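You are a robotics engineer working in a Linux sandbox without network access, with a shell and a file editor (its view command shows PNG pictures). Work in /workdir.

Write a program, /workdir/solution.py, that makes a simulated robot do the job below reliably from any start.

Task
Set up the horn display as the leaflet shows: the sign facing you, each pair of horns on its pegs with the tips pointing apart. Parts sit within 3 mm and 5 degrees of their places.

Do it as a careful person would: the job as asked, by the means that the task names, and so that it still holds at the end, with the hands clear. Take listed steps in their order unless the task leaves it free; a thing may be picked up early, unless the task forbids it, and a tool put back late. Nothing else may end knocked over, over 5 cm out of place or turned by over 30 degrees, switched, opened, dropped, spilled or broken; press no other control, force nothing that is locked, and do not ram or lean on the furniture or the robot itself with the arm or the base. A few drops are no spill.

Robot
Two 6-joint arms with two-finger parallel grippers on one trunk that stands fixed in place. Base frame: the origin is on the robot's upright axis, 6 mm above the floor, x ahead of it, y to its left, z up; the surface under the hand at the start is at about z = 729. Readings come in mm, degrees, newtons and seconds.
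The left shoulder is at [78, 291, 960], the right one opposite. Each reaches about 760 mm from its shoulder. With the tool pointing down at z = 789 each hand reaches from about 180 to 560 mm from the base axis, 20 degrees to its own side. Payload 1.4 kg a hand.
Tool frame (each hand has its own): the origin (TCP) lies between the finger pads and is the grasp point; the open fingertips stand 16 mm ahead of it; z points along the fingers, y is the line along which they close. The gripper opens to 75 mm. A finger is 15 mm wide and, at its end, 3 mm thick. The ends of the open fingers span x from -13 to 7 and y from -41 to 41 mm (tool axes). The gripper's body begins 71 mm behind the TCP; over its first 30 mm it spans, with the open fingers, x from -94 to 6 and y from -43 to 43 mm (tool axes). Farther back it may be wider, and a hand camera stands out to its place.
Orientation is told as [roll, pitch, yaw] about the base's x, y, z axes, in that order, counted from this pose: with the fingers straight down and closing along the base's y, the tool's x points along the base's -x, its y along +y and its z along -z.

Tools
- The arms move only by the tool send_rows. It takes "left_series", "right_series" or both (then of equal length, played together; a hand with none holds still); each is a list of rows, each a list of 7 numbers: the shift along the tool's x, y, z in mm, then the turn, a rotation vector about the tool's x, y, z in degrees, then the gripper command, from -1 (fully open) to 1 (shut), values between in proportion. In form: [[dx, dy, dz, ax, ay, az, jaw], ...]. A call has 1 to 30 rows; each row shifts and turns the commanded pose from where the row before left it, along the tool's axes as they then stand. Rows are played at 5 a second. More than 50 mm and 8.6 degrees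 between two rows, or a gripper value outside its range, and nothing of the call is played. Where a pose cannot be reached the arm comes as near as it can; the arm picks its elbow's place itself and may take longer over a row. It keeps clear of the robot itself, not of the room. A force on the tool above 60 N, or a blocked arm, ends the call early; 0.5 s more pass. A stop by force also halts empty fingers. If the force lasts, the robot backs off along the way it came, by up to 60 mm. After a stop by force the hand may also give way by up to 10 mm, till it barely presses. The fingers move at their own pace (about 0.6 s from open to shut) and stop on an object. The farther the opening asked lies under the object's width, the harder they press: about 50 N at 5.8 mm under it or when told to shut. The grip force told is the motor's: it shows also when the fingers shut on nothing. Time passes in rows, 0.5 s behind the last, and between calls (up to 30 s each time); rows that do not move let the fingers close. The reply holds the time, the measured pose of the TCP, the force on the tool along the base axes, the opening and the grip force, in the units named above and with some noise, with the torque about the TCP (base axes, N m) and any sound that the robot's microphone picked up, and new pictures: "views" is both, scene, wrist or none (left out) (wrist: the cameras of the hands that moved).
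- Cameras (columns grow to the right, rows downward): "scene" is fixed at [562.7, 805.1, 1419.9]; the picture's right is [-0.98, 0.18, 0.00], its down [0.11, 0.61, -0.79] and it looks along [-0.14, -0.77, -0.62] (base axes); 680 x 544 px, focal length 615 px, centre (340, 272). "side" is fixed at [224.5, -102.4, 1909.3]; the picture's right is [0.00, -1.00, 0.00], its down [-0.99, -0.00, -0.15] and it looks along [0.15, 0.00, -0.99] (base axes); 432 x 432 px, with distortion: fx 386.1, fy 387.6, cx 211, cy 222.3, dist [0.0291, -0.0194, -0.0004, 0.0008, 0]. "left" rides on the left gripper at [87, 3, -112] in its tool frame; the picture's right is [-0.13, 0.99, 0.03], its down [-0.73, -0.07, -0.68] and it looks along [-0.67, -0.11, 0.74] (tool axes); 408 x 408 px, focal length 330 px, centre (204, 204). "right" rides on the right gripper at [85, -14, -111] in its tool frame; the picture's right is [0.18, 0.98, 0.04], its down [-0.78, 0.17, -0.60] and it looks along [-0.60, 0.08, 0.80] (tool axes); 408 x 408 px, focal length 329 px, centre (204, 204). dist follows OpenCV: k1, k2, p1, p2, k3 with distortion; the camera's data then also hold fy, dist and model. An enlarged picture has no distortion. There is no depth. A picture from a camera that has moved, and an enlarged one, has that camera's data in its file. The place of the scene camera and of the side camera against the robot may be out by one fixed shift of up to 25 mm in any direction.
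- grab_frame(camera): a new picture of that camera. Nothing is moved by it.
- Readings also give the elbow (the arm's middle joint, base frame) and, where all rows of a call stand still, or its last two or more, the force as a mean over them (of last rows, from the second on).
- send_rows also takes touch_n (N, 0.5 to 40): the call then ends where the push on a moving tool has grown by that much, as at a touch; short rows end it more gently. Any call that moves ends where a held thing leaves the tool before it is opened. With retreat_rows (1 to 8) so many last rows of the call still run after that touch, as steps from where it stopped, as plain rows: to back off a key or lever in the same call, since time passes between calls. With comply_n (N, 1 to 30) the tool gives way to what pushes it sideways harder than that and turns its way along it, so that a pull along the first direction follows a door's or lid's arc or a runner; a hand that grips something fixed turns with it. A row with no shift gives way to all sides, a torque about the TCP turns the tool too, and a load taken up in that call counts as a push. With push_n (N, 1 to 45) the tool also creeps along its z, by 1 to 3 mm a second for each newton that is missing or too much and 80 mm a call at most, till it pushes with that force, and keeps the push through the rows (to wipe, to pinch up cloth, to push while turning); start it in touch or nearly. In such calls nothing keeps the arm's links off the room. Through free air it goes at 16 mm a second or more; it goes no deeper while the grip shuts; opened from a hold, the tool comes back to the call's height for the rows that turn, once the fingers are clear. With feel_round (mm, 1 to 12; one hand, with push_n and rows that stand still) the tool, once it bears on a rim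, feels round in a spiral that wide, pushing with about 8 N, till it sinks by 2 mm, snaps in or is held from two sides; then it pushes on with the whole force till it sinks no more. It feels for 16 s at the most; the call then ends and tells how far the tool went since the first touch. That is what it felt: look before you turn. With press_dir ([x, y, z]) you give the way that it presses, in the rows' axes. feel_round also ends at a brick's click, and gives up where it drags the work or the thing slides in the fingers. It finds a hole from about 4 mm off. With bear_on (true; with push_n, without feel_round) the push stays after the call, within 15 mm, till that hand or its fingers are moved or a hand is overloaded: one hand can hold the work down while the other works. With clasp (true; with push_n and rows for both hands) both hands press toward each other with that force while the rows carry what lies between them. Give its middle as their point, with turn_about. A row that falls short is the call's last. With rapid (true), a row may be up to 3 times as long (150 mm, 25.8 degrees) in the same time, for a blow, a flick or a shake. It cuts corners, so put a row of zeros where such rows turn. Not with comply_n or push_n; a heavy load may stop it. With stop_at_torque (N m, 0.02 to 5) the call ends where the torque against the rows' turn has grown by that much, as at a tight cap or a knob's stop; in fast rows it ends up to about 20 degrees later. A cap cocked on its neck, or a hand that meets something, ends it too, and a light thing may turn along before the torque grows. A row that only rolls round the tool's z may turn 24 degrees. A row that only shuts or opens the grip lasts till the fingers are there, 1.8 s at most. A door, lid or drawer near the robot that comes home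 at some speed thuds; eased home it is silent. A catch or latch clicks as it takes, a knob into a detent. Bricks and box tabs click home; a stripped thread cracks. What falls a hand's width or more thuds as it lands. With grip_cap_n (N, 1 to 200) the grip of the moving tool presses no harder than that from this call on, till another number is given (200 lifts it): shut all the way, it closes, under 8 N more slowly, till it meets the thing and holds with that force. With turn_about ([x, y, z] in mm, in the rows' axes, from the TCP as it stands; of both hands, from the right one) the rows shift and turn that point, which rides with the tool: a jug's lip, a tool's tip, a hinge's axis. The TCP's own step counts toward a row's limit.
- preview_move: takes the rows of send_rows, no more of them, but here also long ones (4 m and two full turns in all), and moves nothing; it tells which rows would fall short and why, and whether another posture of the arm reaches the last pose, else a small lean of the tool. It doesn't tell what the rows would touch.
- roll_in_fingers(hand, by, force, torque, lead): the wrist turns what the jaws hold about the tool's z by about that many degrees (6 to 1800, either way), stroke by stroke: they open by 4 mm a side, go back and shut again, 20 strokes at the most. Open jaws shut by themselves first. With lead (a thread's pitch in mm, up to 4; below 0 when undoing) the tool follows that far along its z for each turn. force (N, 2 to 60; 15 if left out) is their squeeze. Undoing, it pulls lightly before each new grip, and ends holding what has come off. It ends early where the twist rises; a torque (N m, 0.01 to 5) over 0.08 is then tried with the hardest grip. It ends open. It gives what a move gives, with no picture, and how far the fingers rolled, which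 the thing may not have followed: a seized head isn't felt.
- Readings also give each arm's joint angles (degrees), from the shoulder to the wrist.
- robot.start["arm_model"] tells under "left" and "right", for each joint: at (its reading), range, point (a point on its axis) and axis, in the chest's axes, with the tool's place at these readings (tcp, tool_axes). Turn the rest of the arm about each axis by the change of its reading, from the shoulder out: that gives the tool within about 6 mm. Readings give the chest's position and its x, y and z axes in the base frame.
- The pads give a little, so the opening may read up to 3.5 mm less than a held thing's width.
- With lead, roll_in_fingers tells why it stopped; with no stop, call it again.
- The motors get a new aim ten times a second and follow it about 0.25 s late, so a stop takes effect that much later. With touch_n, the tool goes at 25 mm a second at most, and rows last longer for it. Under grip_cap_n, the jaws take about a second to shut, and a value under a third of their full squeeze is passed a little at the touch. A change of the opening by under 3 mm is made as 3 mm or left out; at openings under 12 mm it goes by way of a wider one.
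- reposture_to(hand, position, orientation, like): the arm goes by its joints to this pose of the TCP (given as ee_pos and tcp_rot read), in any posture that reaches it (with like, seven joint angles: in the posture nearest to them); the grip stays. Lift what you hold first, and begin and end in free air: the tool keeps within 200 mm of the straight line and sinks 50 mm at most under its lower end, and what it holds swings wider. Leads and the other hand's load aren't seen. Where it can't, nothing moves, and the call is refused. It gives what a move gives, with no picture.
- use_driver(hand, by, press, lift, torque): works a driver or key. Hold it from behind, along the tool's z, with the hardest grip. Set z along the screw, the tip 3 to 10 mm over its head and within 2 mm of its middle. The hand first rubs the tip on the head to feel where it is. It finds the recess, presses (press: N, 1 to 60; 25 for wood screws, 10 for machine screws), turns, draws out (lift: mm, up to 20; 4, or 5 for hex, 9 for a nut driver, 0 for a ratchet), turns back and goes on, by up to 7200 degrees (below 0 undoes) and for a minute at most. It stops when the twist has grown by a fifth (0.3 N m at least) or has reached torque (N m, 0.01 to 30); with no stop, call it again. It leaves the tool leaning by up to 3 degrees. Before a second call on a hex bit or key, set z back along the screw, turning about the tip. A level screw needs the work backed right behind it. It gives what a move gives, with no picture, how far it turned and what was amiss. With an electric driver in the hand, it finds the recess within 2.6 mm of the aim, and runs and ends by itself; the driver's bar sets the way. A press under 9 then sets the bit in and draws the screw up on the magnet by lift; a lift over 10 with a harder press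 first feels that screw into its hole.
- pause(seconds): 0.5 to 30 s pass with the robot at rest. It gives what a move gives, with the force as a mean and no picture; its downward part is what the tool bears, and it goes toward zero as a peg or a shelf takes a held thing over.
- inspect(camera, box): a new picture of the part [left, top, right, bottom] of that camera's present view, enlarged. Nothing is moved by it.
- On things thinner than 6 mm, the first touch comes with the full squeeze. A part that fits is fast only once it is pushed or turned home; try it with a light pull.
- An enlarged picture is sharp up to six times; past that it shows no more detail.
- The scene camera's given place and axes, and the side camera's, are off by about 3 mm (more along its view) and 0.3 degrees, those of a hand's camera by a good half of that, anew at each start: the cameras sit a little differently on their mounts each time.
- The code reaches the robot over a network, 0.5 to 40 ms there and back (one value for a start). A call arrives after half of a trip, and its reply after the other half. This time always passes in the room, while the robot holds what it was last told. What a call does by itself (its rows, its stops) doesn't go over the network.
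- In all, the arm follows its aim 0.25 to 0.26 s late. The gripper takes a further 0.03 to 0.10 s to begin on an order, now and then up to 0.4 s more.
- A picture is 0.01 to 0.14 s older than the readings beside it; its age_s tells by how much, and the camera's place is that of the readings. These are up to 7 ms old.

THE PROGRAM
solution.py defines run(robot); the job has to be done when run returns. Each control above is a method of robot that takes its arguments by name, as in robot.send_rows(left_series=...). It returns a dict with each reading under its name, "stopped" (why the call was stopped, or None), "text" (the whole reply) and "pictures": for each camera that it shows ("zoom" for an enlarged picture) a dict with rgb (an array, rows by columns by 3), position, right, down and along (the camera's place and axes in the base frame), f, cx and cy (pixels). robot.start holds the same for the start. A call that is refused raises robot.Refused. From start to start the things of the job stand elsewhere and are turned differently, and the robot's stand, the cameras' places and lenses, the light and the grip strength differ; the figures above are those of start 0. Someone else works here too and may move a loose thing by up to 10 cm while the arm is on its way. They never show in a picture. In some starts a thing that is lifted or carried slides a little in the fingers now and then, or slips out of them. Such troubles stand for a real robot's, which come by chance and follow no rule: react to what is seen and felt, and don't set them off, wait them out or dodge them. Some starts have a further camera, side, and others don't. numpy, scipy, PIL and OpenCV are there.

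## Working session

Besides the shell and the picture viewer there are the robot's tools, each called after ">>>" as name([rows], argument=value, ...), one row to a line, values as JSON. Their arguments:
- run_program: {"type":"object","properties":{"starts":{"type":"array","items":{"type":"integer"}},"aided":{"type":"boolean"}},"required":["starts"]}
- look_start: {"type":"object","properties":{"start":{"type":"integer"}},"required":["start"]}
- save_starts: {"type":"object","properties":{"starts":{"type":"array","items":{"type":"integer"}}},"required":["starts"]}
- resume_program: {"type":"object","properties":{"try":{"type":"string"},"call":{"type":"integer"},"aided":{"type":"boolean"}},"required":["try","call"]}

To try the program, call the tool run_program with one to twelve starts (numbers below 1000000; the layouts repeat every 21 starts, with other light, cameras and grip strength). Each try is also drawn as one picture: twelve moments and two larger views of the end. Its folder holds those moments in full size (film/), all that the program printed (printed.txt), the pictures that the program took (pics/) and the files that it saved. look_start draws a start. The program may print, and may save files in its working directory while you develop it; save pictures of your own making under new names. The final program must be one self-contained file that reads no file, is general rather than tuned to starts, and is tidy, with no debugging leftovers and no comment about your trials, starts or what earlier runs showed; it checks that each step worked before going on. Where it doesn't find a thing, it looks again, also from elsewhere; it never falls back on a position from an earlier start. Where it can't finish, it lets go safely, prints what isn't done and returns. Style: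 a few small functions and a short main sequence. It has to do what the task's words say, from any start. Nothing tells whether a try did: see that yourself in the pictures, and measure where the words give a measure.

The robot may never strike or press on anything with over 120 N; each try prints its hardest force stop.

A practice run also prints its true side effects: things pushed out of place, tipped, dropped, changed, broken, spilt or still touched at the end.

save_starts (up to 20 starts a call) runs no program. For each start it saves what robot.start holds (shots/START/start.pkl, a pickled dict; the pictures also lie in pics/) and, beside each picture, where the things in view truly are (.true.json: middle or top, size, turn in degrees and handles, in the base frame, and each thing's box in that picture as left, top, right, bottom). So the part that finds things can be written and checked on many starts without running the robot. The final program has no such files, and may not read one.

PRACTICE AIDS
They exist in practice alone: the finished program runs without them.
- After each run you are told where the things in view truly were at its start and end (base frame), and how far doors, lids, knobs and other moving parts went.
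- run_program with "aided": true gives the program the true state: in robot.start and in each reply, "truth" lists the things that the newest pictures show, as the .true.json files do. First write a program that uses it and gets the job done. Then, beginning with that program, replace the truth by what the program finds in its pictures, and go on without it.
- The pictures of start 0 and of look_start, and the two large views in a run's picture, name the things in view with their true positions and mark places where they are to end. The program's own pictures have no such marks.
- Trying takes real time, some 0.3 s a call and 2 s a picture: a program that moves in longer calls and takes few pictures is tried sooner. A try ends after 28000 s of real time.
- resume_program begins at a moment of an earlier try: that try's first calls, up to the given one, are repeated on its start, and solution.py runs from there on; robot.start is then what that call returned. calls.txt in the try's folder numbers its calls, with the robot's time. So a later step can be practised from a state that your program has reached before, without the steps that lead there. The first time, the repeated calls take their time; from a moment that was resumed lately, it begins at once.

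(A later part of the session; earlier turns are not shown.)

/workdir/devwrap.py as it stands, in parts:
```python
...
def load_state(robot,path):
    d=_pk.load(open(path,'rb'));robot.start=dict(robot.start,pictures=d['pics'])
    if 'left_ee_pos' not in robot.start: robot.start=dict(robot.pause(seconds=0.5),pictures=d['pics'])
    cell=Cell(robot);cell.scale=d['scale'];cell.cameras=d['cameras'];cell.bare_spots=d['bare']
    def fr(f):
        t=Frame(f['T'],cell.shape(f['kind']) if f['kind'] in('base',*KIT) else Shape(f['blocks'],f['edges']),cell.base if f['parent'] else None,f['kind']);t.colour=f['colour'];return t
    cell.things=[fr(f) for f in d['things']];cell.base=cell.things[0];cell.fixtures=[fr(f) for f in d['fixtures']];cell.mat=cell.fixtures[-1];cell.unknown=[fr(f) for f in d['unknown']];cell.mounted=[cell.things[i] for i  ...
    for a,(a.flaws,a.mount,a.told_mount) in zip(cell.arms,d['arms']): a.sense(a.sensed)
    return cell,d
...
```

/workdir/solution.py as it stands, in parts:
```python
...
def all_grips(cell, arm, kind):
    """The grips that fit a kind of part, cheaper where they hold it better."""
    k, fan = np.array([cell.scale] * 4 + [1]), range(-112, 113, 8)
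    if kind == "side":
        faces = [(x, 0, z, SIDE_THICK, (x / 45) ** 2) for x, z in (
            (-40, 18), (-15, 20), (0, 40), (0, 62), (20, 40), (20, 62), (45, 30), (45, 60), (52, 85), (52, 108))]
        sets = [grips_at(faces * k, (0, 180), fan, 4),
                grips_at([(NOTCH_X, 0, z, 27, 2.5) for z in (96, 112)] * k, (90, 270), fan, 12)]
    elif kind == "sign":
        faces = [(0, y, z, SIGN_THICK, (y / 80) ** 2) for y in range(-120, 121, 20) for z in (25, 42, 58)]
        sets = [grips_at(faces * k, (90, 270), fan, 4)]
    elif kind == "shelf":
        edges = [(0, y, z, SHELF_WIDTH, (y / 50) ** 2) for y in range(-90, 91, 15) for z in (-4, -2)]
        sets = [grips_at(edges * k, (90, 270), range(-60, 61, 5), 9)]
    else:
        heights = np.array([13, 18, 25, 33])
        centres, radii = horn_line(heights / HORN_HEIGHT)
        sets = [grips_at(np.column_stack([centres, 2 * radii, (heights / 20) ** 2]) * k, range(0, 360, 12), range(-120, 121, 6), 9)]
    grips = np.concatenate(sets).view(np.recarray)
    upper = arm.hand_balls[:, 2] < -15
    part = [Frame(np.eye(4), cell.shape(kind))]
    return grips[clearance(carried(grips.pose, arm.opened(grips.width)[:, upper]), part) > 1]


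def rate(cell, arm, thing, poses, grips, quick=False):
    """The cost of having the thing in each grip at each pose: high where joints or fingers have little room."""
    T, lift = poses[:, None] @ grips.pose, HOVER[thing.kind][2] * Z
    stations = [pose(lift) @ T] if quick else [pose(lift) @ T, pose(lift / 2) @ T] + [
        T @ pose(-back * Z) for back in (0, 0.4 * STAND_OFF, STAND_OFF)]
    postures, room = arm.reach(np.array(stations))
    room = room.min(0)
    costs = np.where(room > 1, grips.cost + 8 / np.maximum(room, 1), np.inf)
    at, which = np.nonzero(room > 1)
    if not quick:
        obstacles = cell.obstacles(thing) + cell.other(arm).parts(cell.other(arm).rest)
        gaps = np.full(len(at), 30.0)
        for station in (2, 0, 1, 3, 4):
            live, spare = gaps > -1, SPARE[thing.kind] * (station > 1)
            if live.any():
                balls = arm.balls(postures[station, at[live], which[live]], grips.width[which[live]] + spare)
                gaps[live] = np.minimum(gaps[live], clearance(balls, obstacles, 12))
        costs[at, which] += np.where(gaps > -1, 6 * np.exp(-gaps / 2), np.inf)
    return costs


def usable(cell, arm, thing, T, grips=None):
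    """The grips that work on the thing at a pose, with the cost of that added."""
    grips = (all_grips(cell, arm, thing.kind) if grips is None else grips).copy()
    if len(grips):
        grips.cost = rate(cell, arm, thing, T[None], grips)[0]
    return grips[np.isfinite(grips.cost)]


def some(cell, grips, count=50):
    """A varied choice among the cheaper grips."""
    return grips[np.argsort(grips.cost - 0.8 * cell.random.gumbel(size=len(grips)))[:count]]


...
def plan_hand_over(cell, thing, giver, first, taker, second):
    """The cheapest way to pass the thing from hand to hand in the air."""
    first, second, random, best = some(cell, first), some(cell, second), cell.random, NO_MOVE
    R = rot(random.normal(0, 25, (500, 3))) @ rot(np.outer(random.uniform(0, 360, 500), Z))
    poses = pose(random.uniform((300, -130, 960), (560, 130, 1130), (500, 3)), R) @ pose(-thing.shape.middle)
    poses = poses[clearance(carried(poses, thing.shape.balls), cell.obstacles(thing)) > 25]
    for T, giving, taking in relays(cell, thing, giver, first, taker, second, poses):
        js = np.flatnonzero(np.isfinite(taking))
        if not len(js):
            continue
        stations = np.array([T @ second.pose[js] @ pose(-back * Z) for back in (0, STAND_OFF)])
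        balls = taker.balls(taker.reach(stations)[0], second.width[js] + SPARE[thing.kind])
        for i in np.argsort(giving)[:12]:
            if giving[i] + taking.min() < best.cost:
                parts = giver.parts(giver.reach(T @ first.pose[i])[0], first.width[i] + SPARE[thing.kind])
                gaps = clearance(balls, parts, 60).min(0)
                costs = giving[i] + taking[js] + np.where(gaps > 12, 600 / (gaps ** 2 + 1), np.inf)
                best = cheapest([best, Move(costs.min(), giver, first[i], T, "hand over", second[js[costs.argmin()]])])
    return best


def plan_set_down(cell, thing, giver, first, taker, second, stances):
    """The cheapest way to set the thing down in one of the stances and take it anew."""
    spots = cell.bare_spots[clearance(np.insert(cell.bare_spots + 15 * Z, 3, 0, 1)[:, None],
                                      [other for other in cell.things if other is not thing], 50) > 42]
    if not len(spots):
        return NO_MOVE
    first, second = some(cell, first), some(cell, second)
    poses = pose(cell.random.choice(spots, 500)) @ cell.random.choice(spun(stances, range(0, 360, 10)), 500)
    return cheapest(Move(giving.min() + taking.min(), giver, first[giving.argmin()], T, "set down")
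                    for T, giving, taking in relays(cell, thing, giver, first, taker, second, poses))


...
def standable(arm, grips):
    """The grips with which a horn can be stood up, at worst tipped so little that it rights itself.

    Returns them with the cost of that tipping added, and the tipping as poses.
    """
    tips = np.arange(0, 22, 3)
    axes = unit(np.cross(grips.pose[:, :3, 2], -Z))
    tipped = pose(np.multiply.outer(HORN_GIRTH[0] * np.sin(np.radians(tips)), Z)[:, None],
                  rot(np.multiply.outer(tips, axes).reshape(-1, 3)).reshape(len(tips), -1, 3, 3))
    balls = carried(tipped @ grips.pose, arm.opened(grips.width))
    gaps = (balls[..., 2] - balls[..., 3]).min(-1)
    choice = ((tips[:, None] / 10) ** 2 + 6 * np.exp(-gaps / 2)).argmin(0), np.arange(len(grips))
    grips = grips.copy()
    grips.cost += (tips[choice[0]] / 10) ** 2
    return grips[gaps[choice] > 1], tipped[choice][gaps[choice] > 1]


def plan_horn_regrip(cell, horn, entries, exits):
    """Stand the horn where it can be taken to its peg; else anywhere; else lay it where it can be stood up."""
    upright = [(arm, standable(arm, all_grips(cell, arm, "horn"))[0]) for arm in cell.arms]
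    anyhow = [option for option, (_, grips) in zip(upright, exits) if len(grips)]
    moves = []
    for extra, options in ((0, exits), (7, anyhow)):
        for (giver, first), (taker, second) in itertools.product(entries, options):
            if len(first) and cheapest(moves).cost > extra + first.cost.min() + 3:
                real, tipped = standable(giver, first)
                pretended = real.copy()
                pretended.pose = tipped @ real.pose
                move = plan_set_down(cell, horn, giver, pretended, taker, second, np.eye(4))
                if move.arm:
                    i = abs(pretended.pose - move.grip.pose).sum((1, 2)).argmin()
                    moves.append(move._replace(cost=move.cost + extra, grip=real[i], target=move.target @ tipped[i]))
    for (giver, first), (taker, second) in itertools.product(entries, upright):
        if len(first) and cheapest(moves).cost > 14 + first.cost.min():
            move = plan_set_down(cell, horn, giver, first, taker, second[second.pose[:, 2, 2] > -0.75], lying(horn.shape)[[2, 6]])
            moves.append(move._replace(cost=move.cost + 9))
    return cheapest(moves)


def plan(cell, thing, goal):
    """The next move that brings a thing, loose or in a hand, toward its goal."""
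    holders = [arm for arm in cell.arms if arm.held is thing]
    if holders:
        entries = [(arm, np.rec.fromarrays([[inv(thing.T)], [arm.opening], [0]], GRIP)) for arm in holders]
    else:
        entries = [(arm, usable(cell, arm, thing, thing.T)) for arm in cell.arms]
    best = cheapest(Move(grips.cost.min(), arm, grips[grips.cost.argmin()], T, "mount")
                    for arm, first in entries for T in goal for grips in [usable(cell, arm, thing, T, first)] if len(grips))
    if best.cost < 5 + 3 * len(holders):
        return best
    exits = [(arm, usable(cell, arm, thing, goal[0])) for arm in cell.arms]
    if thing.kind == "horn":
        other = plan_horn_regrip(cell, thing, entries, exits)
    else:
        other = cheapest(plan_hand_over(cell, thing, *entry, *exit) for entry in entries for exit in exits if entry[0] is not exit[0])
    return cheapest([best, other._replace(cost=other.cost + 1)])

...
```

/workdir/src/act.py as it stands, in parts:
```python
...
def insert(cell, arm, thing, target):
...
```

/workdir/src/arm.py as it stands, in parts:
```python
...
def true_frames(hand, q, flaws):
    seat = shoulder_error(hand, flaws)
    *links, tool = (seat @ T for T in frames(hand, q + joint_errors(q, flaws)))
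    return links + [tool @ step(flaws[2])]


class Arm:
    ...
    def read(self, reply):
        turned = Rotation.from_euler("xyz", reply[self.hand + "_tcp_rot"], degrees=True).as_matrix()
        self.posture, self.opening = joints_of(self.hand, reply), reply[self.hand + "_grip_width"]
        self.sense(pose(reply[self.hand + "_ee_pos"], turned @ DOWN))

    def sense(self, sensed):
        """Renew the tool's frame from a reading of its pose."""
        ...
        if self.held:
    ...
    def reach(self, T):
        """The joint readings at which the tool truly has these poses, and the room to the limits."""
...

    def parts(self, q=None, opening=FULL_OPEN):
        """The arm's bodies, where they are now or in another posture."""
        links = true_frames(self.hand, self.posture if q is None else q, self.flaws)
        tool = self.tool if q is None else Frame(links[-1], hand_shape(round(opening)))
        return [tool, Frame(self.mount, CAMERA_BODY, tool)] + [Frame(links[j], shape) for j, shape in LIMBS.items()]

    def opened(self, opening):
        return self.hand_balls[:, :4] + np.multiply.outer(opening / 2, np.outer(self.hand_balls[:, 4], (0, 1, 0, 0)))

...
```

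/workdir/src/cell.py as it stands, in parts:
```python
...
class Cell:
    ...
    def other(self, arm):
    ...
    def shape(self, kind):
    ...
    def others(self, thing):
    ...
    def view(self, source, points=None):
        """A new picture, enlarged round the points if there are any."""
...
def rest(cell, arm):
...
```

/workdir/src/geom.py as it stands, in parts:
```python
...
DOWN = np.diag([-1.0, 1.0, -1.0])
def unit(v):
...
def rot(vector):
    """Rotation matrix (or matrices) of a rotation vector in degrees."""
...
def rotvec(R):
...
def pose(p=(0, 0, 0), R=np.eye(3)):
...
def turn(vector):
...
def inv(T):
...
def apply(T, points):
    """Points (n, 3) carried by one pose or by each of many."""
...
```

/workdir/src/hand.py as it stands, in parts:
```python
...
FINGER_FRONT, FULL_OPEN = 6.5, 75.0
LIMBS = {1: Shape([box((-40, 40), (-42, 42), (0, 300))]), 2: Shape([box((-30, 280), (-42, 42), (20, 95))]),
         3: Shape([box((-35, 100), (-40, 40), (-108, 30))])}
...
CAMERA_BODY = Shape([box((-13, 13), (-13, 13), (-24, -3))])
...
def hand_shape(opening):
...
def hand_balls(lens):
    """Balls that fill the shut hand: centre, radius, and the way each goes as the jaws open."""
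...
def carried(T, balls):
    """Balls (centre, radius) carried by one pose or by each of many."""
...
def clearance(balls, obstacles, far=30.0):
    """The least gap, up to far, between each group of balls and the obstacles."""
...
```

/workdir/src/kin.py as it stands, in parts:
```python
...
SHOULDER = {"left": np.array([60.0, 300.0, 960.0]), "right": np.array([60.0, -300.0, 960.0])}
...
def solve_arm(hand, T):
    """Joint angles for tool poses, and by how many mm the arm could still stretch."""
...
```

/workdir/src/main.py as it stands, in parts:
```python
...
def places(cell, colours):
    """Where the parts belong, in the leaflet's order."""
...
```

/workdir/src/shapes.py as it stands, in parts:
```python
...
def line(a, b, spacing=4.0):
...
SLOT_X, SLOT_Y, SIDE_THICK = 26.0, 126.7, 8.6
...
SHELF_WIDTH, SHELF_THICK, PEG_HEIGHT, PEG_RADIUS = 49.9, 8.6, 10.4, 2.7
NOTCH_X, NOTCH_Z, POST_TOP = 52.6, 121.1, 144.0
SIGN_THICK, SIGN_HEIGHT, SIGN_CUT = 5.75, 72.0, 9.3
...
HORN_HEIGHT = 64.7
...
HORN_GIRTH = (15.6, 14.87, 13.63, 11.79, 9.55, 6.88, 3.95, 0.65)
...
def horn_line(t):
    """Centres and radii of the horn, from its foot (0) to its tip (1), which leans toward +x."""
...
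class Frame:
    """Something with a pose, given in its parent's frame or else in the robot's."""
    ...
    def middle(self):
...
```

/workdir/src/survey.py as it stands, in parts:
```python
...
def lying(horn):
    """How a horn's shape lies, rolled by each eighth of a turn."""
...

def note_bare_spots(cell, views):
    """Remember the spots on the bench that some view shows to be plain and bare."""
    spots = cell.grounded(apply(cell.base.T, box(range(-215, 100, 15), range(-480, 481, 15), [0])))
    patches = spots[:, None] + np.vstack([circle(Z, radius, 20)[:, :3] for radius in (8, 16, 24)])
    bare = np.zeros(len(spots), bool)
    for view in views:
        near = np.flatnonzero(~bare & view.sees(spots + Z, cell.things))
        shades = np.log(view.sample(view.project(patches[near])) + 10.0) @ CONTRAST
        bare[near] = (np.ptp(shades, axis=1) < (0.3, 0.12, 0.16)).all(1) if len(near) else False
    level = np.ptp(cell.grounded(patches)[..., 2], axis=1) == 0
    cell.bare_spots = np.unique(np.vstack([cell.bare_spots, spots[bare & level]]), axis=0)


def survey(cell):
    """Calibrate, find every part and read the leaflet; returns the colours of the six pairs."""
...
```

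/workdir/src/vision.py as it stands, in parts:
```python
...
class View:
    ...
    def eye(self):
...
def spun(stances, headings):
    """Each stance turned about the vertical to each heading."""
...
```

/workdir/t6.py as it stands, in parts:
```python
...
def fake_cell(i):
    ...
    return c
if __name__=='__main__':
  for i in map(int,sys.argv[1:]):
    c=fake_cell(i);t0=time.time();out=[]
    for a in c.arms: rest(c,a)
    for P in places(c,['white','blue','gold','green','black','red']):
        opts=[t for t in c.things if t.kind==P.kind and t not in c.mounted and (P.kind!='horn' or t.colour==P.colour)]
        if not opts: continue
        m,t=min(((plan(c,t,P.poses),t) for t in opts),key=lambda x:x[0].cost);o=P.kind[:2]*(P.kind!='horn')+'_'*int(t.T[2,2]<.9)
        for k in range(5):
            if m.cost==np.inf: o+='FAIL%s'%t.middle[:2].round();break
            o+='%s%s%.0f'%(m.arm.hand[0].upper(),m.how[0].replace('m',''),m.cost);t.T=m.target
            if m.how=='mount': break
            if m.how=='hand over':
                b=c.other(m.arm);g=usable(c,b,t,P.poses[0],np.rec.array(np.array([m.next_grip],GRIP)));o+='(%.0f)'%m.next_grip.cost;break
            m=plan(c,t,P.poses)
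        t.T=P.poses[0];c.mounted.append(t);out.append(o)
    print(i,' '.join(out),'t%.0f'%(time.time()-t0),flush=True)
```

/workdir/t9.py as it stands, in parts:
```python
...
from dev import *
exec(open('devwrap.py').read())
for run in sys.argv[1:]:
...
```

```bash
cd /workdir
cat > src/plan.py <<'E'

# ---------------------------------------------------------------- choosing grips
# A grip: the tool's pose on the part, how the part is tilted when it is put down, the width held, a cost.
GRIP = np.dtype([("pose", float, (4, 4)), ("tilt", float, (4, 4)), ("width", float), ("cost", float)])
SPARE = {"side": 26, "sign": 24, "shelf": 16, "horn": 11}
HOVER = {"side": (0, 0, 32), "sign": (0, 0, 42), "shelf": (-10, 0, 30), "horn": (0, 0, 26)}
STAND_OFF = 50.0
Move = collections.namedtuple("Move", "cost how arm grip target next_grip", defaults=[None] * 5)
NO_MOVE = Move(np.inf)


def cheapest(moves):
    return min(moves, key=lambda move: move.cost, default=NO_MOVE)


def dearer(move, extra):
    return move._replace(cost=move.cost + extra)


def grip_list(poses, widths, costs):
    return np.rec.fromarrays([poses, np.broadcast_to(np.eye(4), np.shape(poses)), widths, costs], GRIP)


def grips_at(spots, turns, pitches, depth):
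    """Grips on spots (x, y, z, width, cost) so far ahead of the tool's origin, pitched about the jaws' line."""
    spots, R = np.array(spots, float), (turns[:, None] @ rot(np.outer(pitches, Y)) @ DOWN).reshape(-1, 3, 3)
    T = pose(spots[:, None, :3], R) @ pose(-depth * Z)
    return grip_list(T.reshape(-1, 4, 4), *np.repeat(spots[:, 3:], len(R), 0).T)


@functools.lru_cache(maxsize=None)
def all_grips(cell, arm, kind):
    """The grips that fit a kind of part, cheaper where they hold it better."""
    k, fan = np.array([cell.scale] * 4 + [1]), range(-114, 115, 6)
    along_x, along_y, along_z = rot([90 * Z, -90 * Z]), rot([0 * Z, 180 * Z]), rot([90 * X, -90 * X])
    if kind == "side":
        faces = [(x, 0, z, SIDE_THICK, (x / 45) ** 2) for x, z in (
            (-40, 18), (-15, 20), (0, 40), (0, 62), (20, 40), (20, 62), (45, 30), (45, 60), (52, 85), (52, 108))]
        sets = [grips_at(faces * k, along_y, fan, 4),
                grips_at([(NOTCH_X, 0, z, 27, 2.5) for z in (96, 112)] * k, along_x, fan, 12)]
    elif kind == "sign":
        faces = [(0, y, z, SIGN_THICK, (y / 70) ** 2 + 0.3 * (z > 60)) for y in range(-132, 133, 12) for z in (30, 46, 56, 63)]
        sets = [grips_at(faces * k, along_x, fan, 4)]
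    elif kind == "shelf":
        edges = [(0, y, z, SHELF_WIDTH, (y / 50) ** 2) for y in range(-90, 91, 15) for z in (-4, -2)]
        faces = [(-17, y, -SHELF_THICK / 2, SHELF_THICK, (y / 70) ** 2 + 0.5) for y in range(-80, 81, 20)]
        front = grips_at(faces * k, along_z, range(-140, -39, 10), 4)
        sets = [grips_at(edges * k, along_x, range(-60, 61, 5), 9), front,
                grip_list(turn(180 * Z) @ front.pose, front.width, front.cost)]
    else:
        heights = np.array([13, 18, 25, 33])
        centres, radii = horn_line(heights / HORN_HEIGHT)
        spots = np.column_stack([centres, 2 * radii, (heights / 20) ** 2])
        sets = [grips_at(spots * k, rot(np.outer(range(0, 360, 12), Z)), range(-120, 121, 6), 9)]
    grips = np.concatenate(sets).view(np.recarray)
    upper = arm.hand_balls[:, 2] < -15
    part = [Frame(np.eye(4), cell.shape(kind))]
    return grips[clearance(carried(grips.pose, arm.opened(grips.width)[:, upper]), part) > 1]


def leaning(grips):
    """Each grip on the sign with it upright, and leaning so little that it slides home when let go."""
    angles = np.tile([0, 2, 4, 6, 8, 10], len(grips))
    grips = np.repeat(grips, 6)
    if len(grips):
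        grips.tilt = pose(SIGN_CUT * Z, rot(np.outer(-angles, Y))) @ pose(-SIGN_CUT * Z)
        grips.cost += (angles / 5) ** 2
    return grips


def standable(arm, grips):
    """The grips with which a horn can be stood up, at worst tipped so little that it rights itself."""
    if not len(grips):
        return grips
    tips, grips = np.arange(0, 22, 3), grips.copy()
    axes = unit(np.cross(grips.pose[:, :3, 2], -Z))
    tipped = pose(np.multiply.outer(HORN_GIRTH[0] * np.sin(np.radians(tips)), Z)[:, None],
                  rot(np.multiply.outer(tips, axes).reshape(-1, 3)).reshape(len(tips), -1, 3, 3))
    balls = arm.opened(grips.width)
    gaps = np.array([(apply(T @ grips.pose, balls[..., :3])[..., 2] - balls[..., 3]).min(-1) for T in tipped])
    choice = ((tips[:, None] / 10) ** 2 + 6 * np.exp(-gaps / 2)).argmin(0), np.arange(len(grips))
    grips.tilt, grips.cost = tipped[choice], grips.cost + (tips[choice[0]] / 10) ** 2
    return grips[gaps[choice] > 1]


def rate(cell, arm, thing, poses, grips, stations=5):
    """The cost of having the thing in each grip at each pose: high where joints or fingers have little room.

    The arm has to reach so many stations: hovering, halfway down, there, and twice backed off.
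    """
    T, lift = poses[:, None] @ (grips.tilt @ grips.pose), HOVER[thing.kind][2] * Z
    ways = [(lift, 0), (lift / 2, 0), (0 * Z, 0), (0 * Z, 0.4 * STAND_OFF), (0 * Z, STAND_OFF)]
    room = arm.reach(pose(lift) @ T)[1]
    costs, at = np.where(room > 1, grips.cost + 12 / np.maximum(room, 1), np.inf), np.nonzero(room > 1)
    if stations > 1 and len(at[0]):
        postures, rooms = arm.reach(np.array([pose(up) @ T[at] @ pose(-back * Z) for up, back in ways]))
        room = rooms[:stations].min(0)
        obstacles = cell.obstacles(thing) + cell.other(arm).parts(cell.other(arm).rest)
        gaps = np.where(room > 1, 12.0, -9)
        for station in (2, 0, 1, 3, 4):
            live = gaps > -1
            if live.any():
                balls = arm.balls(postures[station, live], grips.width[at[1][live]] + SPARE[thing.kind] * (station > 1))
                gaps[live] = np.minimum(gaps[live], clearance(balls, obstacles, 12))
        cramped = 12 / np.maximum(room, 1) + 6 * np.exp(-np.maximum(gaps, -1) / 2) + (rooms.min(0) < 1)
        costs[at] = np.where(gaps > -1, grips.cost[at[1]] + cramped, np.inf)
    return costs


def usable(cell, arm, thing, T, grips, stations=5):
    """The grips that work on the thing at a pose, with the cost of that added."""
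    grips = grips.copy()
    if len(grips):
        grips.cost = rate(cell, arm, thing, T[None], grips, stations)[0]
    return grips[np.isfinite(grips.cost)]


def mounting(cell, arm, thing, T, grips):
    """The grips with which the thing can be put in its place."""
    return usable(cell, arm, thing, T, *((leaning(grips), 3) if thing.kind == "sign" else (grips, 5)))


def some(cell, grips, count=50):
    """A varied choice among the cheaper grips."""
    return grips[np.argsort(grips.cost - 0.8 * cell.random.gumbel(size=len(grips)))[:count]]


def crowding(gaps):
    return np.where(gaps > 12, 600 / (gaps ** 2 + 1), np.inf)


def plan_hand_over(cell, thing, giver, first, taker, second):
    """The cheapest way to pass the thing from hand to hand in the air."""
    first, second, random, best = some(cell, first), some(cell, second), cell.random, NO_MOVE
    if not (len(first) and len(second)):
        return best
    spare, backs = SPARE[thing.kind], pose(np.outer((0, -STAND_OFF), Z))[:, None]
    hands = carried(second.pose @ backs, taker.opened(second.width + spare))
    pairs = np.array([crowding(clearance(hands, giver.hand_parts(grip.pose, grip.width + spare), 60).min(0)) for grip in first])
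    R = rot(random.normal(0, 35, (900, 3))) @ rot(np.outer(random.uniform(0, 360, 900), Z))
    poses = pose(random.uniform((280, -150, 950), (560, 150, 1150), (900, 3)), R) @ pose(-thing.shape.middle)
    poses = poses[clearance(carried(poses, thing.shape.balls), cell.obstacles(thing)) > 25]
    sides = (giver, first), (taker, second)
    hopes = [(giving[:, None] + pairs + taking).min() for giving, taking in zip(
        *(rate(cell, arm, thing, poses, grips, 1) for arm, grips in sides))]
    poses = poses[np.argsort(hopes)[:20]]
    for T, giving, taking in zip(poses, *(rate(cell, arm, thing, poses, grips) for arm, grips in sides)):
        balls = taker.balls(taker.reach(T @ second.pose @ backs)[0], second.width + spare)
        hopes = giving + (pairs + taking).min(1)
        for i in np.argsort(hopes)[:5]:
            if hopes[i] < best.cost:
                parts = giver.parts(giver.reach(T @ first.pose[i])[0], first.width[i] + spare)
                costs = giving[i] + taking + crowding(clearance(balls, parts, 60).min(0))
                best = cheapest([best, Move(costs.min(), "hand over", giver, first[i], T, second[costs.argmin()])])
    return best


def plan_board_regrip(cell, thing, entries, exits):
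    """Pass the board to the other hand: for good, or else to get it back in a better grip."""
    exits = [(arm, grip_list(grips.pose, grips.width, grips.cost)) for arm, grips in exits]
    best = cheapest(plan_hand_over(cell, thing, *entry, *exit) for entry in entries for exit in exits if entry[0] is not exit[0])
    for (arm, first), (last, second), _ in itertools.product(entries, exits, range(4)):
        if arm is last and len(first) and len(second) and best.cost > 8 + second.cost.min():
            helper = cell.other(arm)
            back = plan_hand_over(cell, thing, helper, all_grips(cell, helper, thing.kind), arm, second)
            if back.arm:
                between_grip = grip_list([back.grip.pose], [back.grip.width], [back.cost])
                best = cheapest([best, plan_hand_over(cell, thing, arm, first, helper, between_grip)])
    return best


def plan_set_down(cell, thing, giver, first, taker, second, stances):
    """The cheapest way to set the thing down in one of the stances and take it anew."""
    spots = cell.bare_spots[clearance(np.insert(cell.bare_spots + 15 * Z, 3, 0, 1)[:, None], cell.others(thing), 50) > 42]
    if not (len(spots) and len(first) and len(second)):
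        return NO_MOVE
    first, second = some(cell, first), some(cell, second)
    sides = (giver, first), (taker, grip_list(second.pose, second.width, second.cost))
    poses = pose(cell.random.choice(spots, 500)) @ cell.random.choice(spun(stances, range(0, 360, 10)), 500)
    poses = poses[np.argsort(sum(rate(cell, arm, thing, poses, grips, 1).min(1) for arm, grips in sides))[:24]]
    return cheapest(Move(giving.min() + taking.min(), "set down", giver, first[giving.argmin()], T)
                    for T, giving, taking in zip(poses, *(rate(cell, arm, thing, poses, grips) for arm, grips in sides)))


def plan_horn_regrip(cell, horn, entries, exits):
    """Stand the horn where it can be taken to its peg; else anywhere; else lay it where it can be stood up."""
    best, entries = NO_MOVE, [(arm, grips) for arm, grips in entries if len(grips)]
    upright = [(arm, standable(arm, some(cell, all_grips(cell, arm, "horn"), 600))) for arm in cell.arms]
    anyhow = [option for option, (_, grips) in zip(upright, exits) if len(grips)]
    for extra, options in ((0, exits), (7, anyhow)):
        for (giver, first), option in itertools.product(entries, options):
            if best.cost > extra + first.cost.min() + 3:
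                move = plan_set_down(cell, horn, giver, standable(giver, first), *option, np.eye(4))
                best = cheapest([best, dearer(move, extra)])
    for (giver, first), (taker, second) in itertools.product(entries, upright):
        if best.cost > 14 + first.cost.min():
            move = plan_set_down(cell, horn, giver, first, taker, second[second.pose[:, 2, 2] > -0.75], lying(horn.shape)[[2, 6]])
            best = cheapest([best, dearer(move, 9)])
    return best


def plan(cell, thing, goal):
    """The next move that brings a thing, loose or in a hand, toward its goal."""
    holders = [arm for arm in cell.arms if arm.held is thing]
    if holders:
        entries = [(arm, grip_list([inv(thing.T)], [arm.opening], [0])) for arm in holders]
    else:
        entries = [(arm, usable(cell, arm, thing, thing.T, all_grips(cell, arm, thing.kind))) for arm in cell.arms]
    best = cheapest(Move(grips.cost.min(), "mount", arm, grips[grips.cost.argmin()], T)
                    for arm, first in entries for T in goal for grips in [mounting(cell, arm, thing, T, first)] if len(grips))
    if best.cost < 5 + 3 * len(holders):
        return best
    exits = [(arm, np.concatenate([mounting(cell, arm, thing, T, all_grips(cell, arm, thing.kind)) for T in goal]).view(np.recarray))
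             for arm in cell.arms]
    regrip = plan_horn_regrip if thing.kind == "horn" else plan_board_regrip
    return cheapest([best, dearer(regrip(cell, thing, entries, exits), 1)])
E
cat > tmp/a.py <<'E'
s=open('src/arm.py').read()
a=s.index('    def parts(self');b=s.index('    def opened')
s=s[:a]+'''    def hand_parts(self, T=None, opening=FULL_OPEN):
        """The hand and its camera, where they are now or at another pose."""
        tool = self.tool if T is None else Frame(T, hand_shape(round(min(opening, FULL_OPEN))))
        return [tool, Frame(self.mount, CAMERA_BODY, tool)]

    def parts(self, q=None, opening=FULL_OPEN):
        """The arm's bodies, where they are now or in another posture."""
        links = true_frames(self.hand, self.posture if q is None else q, self.flaws)
        return self.hand_parts(None if q is None else links[-1], opening) + [Frame(links[j], shape) for j, shape in LIMBS.items()]

    def rest_toward(self, point):
        """Let the arm rest, from now on, with its camera on a point."""
        x, y, _ = point - SHOULDER[self.hand]
        self.rest = np.array([np.degrees(np.arctan2(y, x)), -20, 16, -5, 0, 0])

'''+s[b:]
open('src/arm.py','w').write(s)
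s=open('src/survey.py').read()
s=s.replace("""    note_bare_spots(cell, views)
    return""","""    note_bare_spots(cell, views)
    for arm in cell.arms:
        arm.rest_toward(cell.base.middle)
    return""")
open('src/survey.py','w').write(s)
s=open('devwrap.py').read()
s=s.replace("d['arms']): a.sense(a.sensed)","d['arms']): a.sense(a.sensed);a.rest_toward(cell.base.middle)")
open('devwrap.py','w').write(s)
s=open('t6.py').read()
s=s[:s.index("if __name__")]+'''if __name__=='__main__':
  for i in map(int,sys.argv[1:]):
    c=fake_cell(i);t0=time.time();out=[]
    for a in c.arms: a.rest_toward(c.base.middle);rest(c,a)
    for P in places(c,['white','blue','gold','green','black','red'])[:int(os.environ.get('N',99))]:
        opts=[t for t in c.things if t.kind==P.kind and t not in c.mounted and (P.kind!='horn' or t.colour==P.colour)]
        if not opts: continue
        m,t=min(((plan(c,t,P.poses),t) for t in opts),key=lambda x:x[0].cost);o=P.kind[:3]*(P.kind!='horn')+'_'*int(t.T[2,2]<.9)
        for k in range(5):
            if m.cost==np.inf: o+='FAIL%s'%t.middle[:2].round();break
            o+='%s%s%.0f'%(m.arm.hand[0].upper(),m.how[0].replace('m',''),m.cost);t.parent=None;t.T=m.target;m.arm.held=None
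            if m.how=='mount':
                if t.kind=='sign':
                    g=m.grip;T=m.target@g.tilt@g.pose;q,st=solve_arm(m.arm.hand,pose(Z*42)@T)
                    o+='(y%.0f p%.0f t%.0f st%.0f q5 %.0f)'%((g.pose@[0,0,4,1])[1],np.degrees(np.arccos(-g.pose[2,2])),-rotvec(g.tilt)[1],st,q[4])
                if t.kind=='shelf' and m.grip.width<20: o+='f'
                break
            if m.how=='hand over':
                b=c.other(m.arm);b.held=t;t.parent=b.tool;t.T=inv(m.next_grip.pose)
            m=plan(c,t,P.poses)
        for a in c.arms: a.held=None
        t.parent=None;t.T=P.poses[0];c.mounted.append(t);out.append(o)
    print(i,' '.join(out),'t%.0f'%(time.time()-t0),flush=True)
'''
open('t6.py','w').write(s)
E
python - < tmp/a.py
cat > p6.sh <<'E'
(python t6.py 0 1 2 3 4 5 6 7 8 9 10 > tmp/p1.txt 2>&1 & python t6.py 11 12 13 14 15 16 17 18 19 20 > tmp/p2.txt 2>&1; wait); cat tmp/p1.txt tmp/p2.txt
E
N=5 bash p6.sh
```

```text
0 sidLh4R0 sidRh6Lh2R0 sheR2 sheR3 sigRh12L7(y125 p90 t10 st4 q5 -82) t3
1 sidRh5L0 sidLh7R0 sheR2 sheRh12Lh7R5 sigRh8L4(y81 p90 t-0 st5 q5 -84) t4
2 sidR4 sidLh5R0 sheR2 sheR3 sigR2(y12 p24 t4 st25 q5 23) t2
3 sidLh4R0 sidR4 sheR2 sheR3 sigR3(y0 p18 t2 st15 q5 16) t2
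4 sidLh5R0 sidR4 sheL2 sheR2 sigR5(y-58 p6 t4 st23 q5 4) t4
5 sidR3 sidLh4R0 sheR1 sheR2 sigR2(y12 p18 t2 st31 q5 17) t2
6 sidRh5L0 sidRh6Lh2R0 sheR2 sheRh7Lh3R1 sigRh10Lh5R3(y-37 p72 t6 st9 q5 69) t6
7 sidL2 sidLh5R1 sheL2 sheL3 sigL5(y0 p18 t6 st7 q5 -15) t3
8 sidR4 sidR4 sheR1 sheR2 sigR1(y12 p18 t2 st62 q5 17) t2
9 sidRh5Lh5Rh3L6 sidLh5R0 sheR2 sheL3 sigLh5R1(y-100 p72 t-0 st43 q5 69) t5
10 sidRh4Lh5Rh2Lh8Rh4 sidLh5R0 sheL2 sheFAIL[ 438. -140.] sigRh10L3(y112 p84 t-0 st16 q5 -81) t4
11 sidLh4R1 sidRh6Lh2R0 sheR2 sheR3 sigR5(y0 p18 t8 st11 q5 15) t3
12 sidLh5R1 sidR4 sheR2 sheR3 sigR6(y-60 p6 t4 st15 q5 4) t3
13 sidLh5R0 sidR4 sheL2 sheR2 sigR2(y0 p18 t4 st24 q5 16) t2
14 sidRh5L0 sidLh5R0 sheR2 sheFAIL[ 357. -168.] sigRh8L3(y99 p84 t-0 st9 q5 -82) t3
15 sidRh5Lh5Rh3Lh5Rh3 sidLh5R0 sheR2 sheL2 sigLh6R1(y-95 p78 t-0 st14 q5 76) t8
16 sidL5 sidR6 sheR2 sheL3 sigRh6L1(y73 p72 t-0 st86 q5 -67) t5
17 sidLh4R0 sidR4 sheR2 sheR3 sigR3(y-12 p18 t-0 st22 q5 17) t2
18 sidRh6L0 sidRh5L1 sheL2 sheL2 sigLh6R2(y-96 p78 t4 st17 q5 76) t4
19 sidRh5Lh7Rh4L0 sidLh5R0 sheL1 sheLh5R1 sigRh7L2(y96 p84 t4 st27 q5 -80) t4
20 sidRh6L0 sidR0 sheR2 sheL5 sigLh8R3(y-93 p84 t2 st21 q5 82) t3
```

```bash
cd /workdir && sed -i 's/b.held=t;t.parent=b.tool;/b.held=t;b.opening=m.next_grip.width;t.parent=b.tool;/' t6.py && cat > tmp/a.py <<'E'
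from t6 import *
np.set_printoptions(precision=0,suppress=True,linewidth=200)
for i in (14,10):
    c=fake_cell(i)
    for a in c.arms: a.rest_toward(c.base.middle);rest(c,a)
    for P in places(c,['white']*6)[:4]:
        t=[t for t in c.things if t.kind==P.kind and t not in c.mounted][0]
        t.T=P.poses[0];c.mounted.append(t)
    a=c.arms[0];g=all_grips(c,a,'shelf');g=g[g.width<20];print(len(g))
    q,room=a.reach(t.T@g.pose);print((room>1).sum(),len(usable(c,a,t,t.T,g)))
    for j in np.flatnonzero(room>1)[::12]:
        b=a.balls(q[j],g.width[j]+16);o=c.obstacles(t);k=np.argmin([clearance(b,[x]) for x in o]);n=clearance(b[:,None],[o[k]]).argmin()
        print(g.pose[j,:3,3],g.pose[j,:3,2]*100,q[j],o[k].kind,k,clearance(b,[o[k]]),apply(inv(t.T@g.pose[j]),b[n,:3]),b[n,3])
E
python - < tmp/a.py
```

```text
304
118 0
[-21. -80.  -4.] [ 77. -64.   0.] [ -42.   67.    5. -162.    4.  -90.] sign 11 -15.4757080078125 [ -44.    0. -166.] 46.0
[-21. -81.  -4.] [ 87. -50.  -0.] [ -35.   67.    7. -164.    7.   90.] sign 11 -15.4757080078125 [ -44.    0. -166.] 46.0
[-22. -61.  -4.] [ 98. -17.  -0.] [ -40.   66.    9. -165.   32.   90.] sign 11 -15.4757080078125 [ -44.    0. -166.] 46.0
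[-22. -42.  -4.] [98. 17.  0.] [ -45.   68.    4. -162.   57.   90.] sign 11 -15.4757080078125 [ -44.    0. -166.] 46.0
[-21. -23.  -4.] [87. 50. -0.] [ -49.   95.  -61. -125.   81.  -90.] sign 11 -23.121826171875 [  30.   -2. -178.] 52.0
[-22.  -0.  -4.] [100.   0.  -0.] [ -46.   70.   -1. -158.   48.  -90.] sign 11 -15.4757080078125 [ -44.   -0. -166.] 46.0
[-21.  23.  -4.] [ 87. -50.   0.] [ -35.   62.   22. -174.    7.  -90.] sign 11 -15.4757080078125 [ -44.    0. -166.] 46.0
[-21.  22.  -4.] [ 94. -34.  -0.] [ -27.   62.   24. -176.    9.   90.] sign 11 -15.4757080078125 [ -44.    0. -166.] 46.0
[-22.  41.  -4.] [98. 17.  0.] [ -37.   62.   21. -173.   49.   90.] sign 11 -15.4757080078125 [ -44.   -0. -166.] 46.0
[-22.  61.  -4.] [98. 17.  0.] [ -35.   61.   25. -176.   47.   90.] sign 11 -15.4757080078125 [ -44.    0. -166.] 46.0
304
124 0
[-21. -80.  -4.] [ 77. -64.   0.] [ -35.   66.    4. -159.    6.  -90.] sign 11 -15.4757080078125 [ -44.    0. -166.] 46.0
[-21. -81.  -4.] [ 87. -50.  -0.] [ -28.   65.    6. -161.    9.   90.] sign 11 -16.569042205810547 [ -56.    1. -241.] 52.0
[-21. -61.  -4.] [ 94. -34.  -0.] [ -30.   63.   10. -164.   21.   90.] sign 11 -15.4757080078125 [ -44.    0. -166.] 46.0
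[-22. -41.  -4.] [100.  -0.  -0.] [ -35.   64.    8. -162.   46.   90.] sign 11 -15.4757080078125 [ -44.    0. -166.] 46.0
[-21. -22.  -4.] [94. 34.  0.] [ -39.   67.   -0. -157.   70.   90.] sign 11 -15.4757080078125 [ -44.    0. -166.] 46.0
[-21.  -1.  -4.] [94. 34. -0.] [ -40.   79.  -29. -140.   71.  -90.] sign 11 -15.4757080078125 [ -44.   -0. -166.] 46.0
[-22.  21.  -4.] [ 98. -17.   0.] [ -35.   63.   11. -164.   36.  -90.] sign 11 -15.4757080078125 [ -44.   -0. -166.] 46.0
[-20.  44.  -4.] [ 64. -77.   0.] [ -18.   58.   27. -175.  -21.  -90.] sign 11 -15.4757080078125 [ -44.    0. -166.] 46.0
[-22.  41.  -4.] [100.  -0.  -0.] [ -27.   59.   25. -174.   38.   90.] sign 11 -15.4757080078125 [ -44.    0. -166.] 46.0
[-21.  60.  -4.] [87. 50.  0.] [ -34.   63.   11. -164.   75.   90.] sign 11 -15.4757080078125 [ -44.   -0. -166.] 46.0
[-21.  81.  -4.] [87. 50.  0.] [ -32.   62.   15. -167.   73.   90.] sign 11 -15.4757080078125 [ -44.   -0. -166.] 46.0
```

```bash
cd /workdir && cat > tmp/a.py <<'E'
s=open('src/plan.py').read()
a=s.index('def leaning');b=s.index('def standable')
s=s[:a]+'''def leaning(kind, grips, sense):
    """Each grip with the board straight, and leaning so little that it slides home when let go."""
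    angles, pivot = np.tile([0, 2, 4, 6, 8, 10], len(grips)), MOUTH[kind] * Z
    grips = np.repeat(grips, 6)
    if len(grips):
        grips.tilt = pose(pivot, rot(np.outer(sense * angles, Y))) @ pose(-pivot)
        grips.cost += angles / 4 + (angles / 7) ** 4
    return grips


'''+s[b:]
s=s.replace("STAND_OFF = 50.0\n",'MOUTH = {"side": -14.4, "sign": SIGN_CUT, "shelf": -SHELF_THICK, "horn": 0.0}\nSTAND_OFF = 50.0\n')
s=s.replace('''    return usable(cell, arm, thing, T, *((leaning(grips), 3) if thing.kind == "sign" else (grips, 5)))''','''    if thing.kind in ("sign", "shelf"):
        return usable(cell, arm, thing, T, leaning(thing.kind, grips, -np.sign(T[0, 0])), 3)
    return usable(cell, arm, thing, T, grips)''')
open('src/plan.py','w').write(s)
s=open('t6.py').read()
s=s.replace("if t.kind=='sign':","if t.kind=='sign' or P.name=='upper shelf':")
open('t6.py','w').write(s)
E
python - < tmp/a.py; N=5 bash p6.sh
```

```text
0 sidLh4R0 sidRh6Lh2R0 sheR2 sheR3(y-13 p25 t-0 st11 q5 24) sigRh15L9(y125 p90 t10 st4 q5 -82) t4
1 sidRh5L0 sidLh7R0 sheR2 sheR5(y-18 p40 t6 st5 q5 35) sigRh8L4(y81 p90 t-0 st5 q5 -84) t4
2 sidR4 sidLh5R0 sheR2 sheR2(y-13 p15 t-0 st38 q5 14) sigR3(y12 p24 t4 st25 q5 23) t3
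3 sidLh4R0 sidR4 sheR2 sheR3(y1 p15 t-0 st26 q5 13) sigR3(y0 p18 t2 st15 q5 16) t4
4 sidLh5R0 sidR4 sheL2 sheR2(y18 p40 t-0 st77 q5 35) sigR6(y-58 p6 t4 st23 q5 4) t4
5 sidR3 sidLh4R0 sheR1 sheR2(y14 p15 t-0 st52 q5 14) sigR2(y12 p18 t2 st31 q5 17) t3
6 sidRh5L0 sidRh6Lh2R0 sheR2 sheRh7Lh3R1(y19 p50 t-0 st20 q5 47) sigFAIL[ 434. -101.] t8
7 sidL2 sidLh5R1 sheL2 sheL3(y-33 p35 t-0 st49 q5 -33) sigL5(y0 p18 t6 st7 q5 -15) t5
8 sidR4 sidR4 sheR1 sheR2(y-0 p5 t-0 st79 q5 5) sigR1(y12 p18 t-0 st55 q5 18) t3
9 sidRh5L0 sidLh5R0 sheR2 sheL3(y-19 p40 t-0 st11 q5 -38) sigLh5R1(y-100 p72 t-0 st43 q5 69) t5
10 sidRh4L0 sidLh5R0 sheL2 sheRh8L4(y-35 p45 t-6 st6 q5 -38) sigRh9L2(y99 p84 t2 st25 q5 -80) t4
11 sidLh4R1 sidRh6Lh2R0 sheR1 sheR2(y2 p20 t-0 st11 q5 18) sigR6(y0 p18 t8 st11 q5 15) t5
12 sidLh5R1 sidR4 sheR2 sheR3(y-13 p20 t-2 st13 q5 14) sigR7(y-60 p6 t4 st15 q5 4) t3
13 sidLh5R0 sidR4 sheL2 sheR2(y31 p20 t-0 st48 q5 18) sigR3(y23 p24 t2 st17 q5 22) t3
14 sidRh5L0 sidLh5R0 sheR2 sheL5(y-35 p45 t-6 st10 q5 -39) sigRh8L3(y99 p84 t-0 st9 q5 -82) t4
15 sidRh5L0 sidLh5R1 sheR2 sheL2(y-18 p40 t-0 st43 q5 -37) sigLh5R1(y-95 p78 t-0 st17 q5 76) t6
16 sidL5 sidR6 sheR2 sheL3(y-18 p40 t-0 st63 q5 -33) sigRh6L1(y73 p72 t-0 st86 q5 -67) t5
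17 sidLh4R0 sidR4 sheR2 sheR3(y32 p30 t-0 st76 q5 27) sigR3(y-12 p18 t-0 st22 q5 17) t3
18 sidRh6L0 sidRh5L1 sheL2 sheL2(y-18 p45 t-0 st24 q5 -42) sigLh7R2(y-96 p78 t4 st17 q5 76) t5
19 sidRh5L0 sidLh4R0 sheL1 sheL4(y-19 p50 t-4 st5 q5 -44) sigRh7L3(y96 p84 t-0 st20 q5 -81) t4
20 sidRh6L0 sidR0 sheR2 sheL4(y-18 p45 t-2 st9 q5 -41) sigLh8R3(y-93 p84 t-0 st16 q5 82) t3
```

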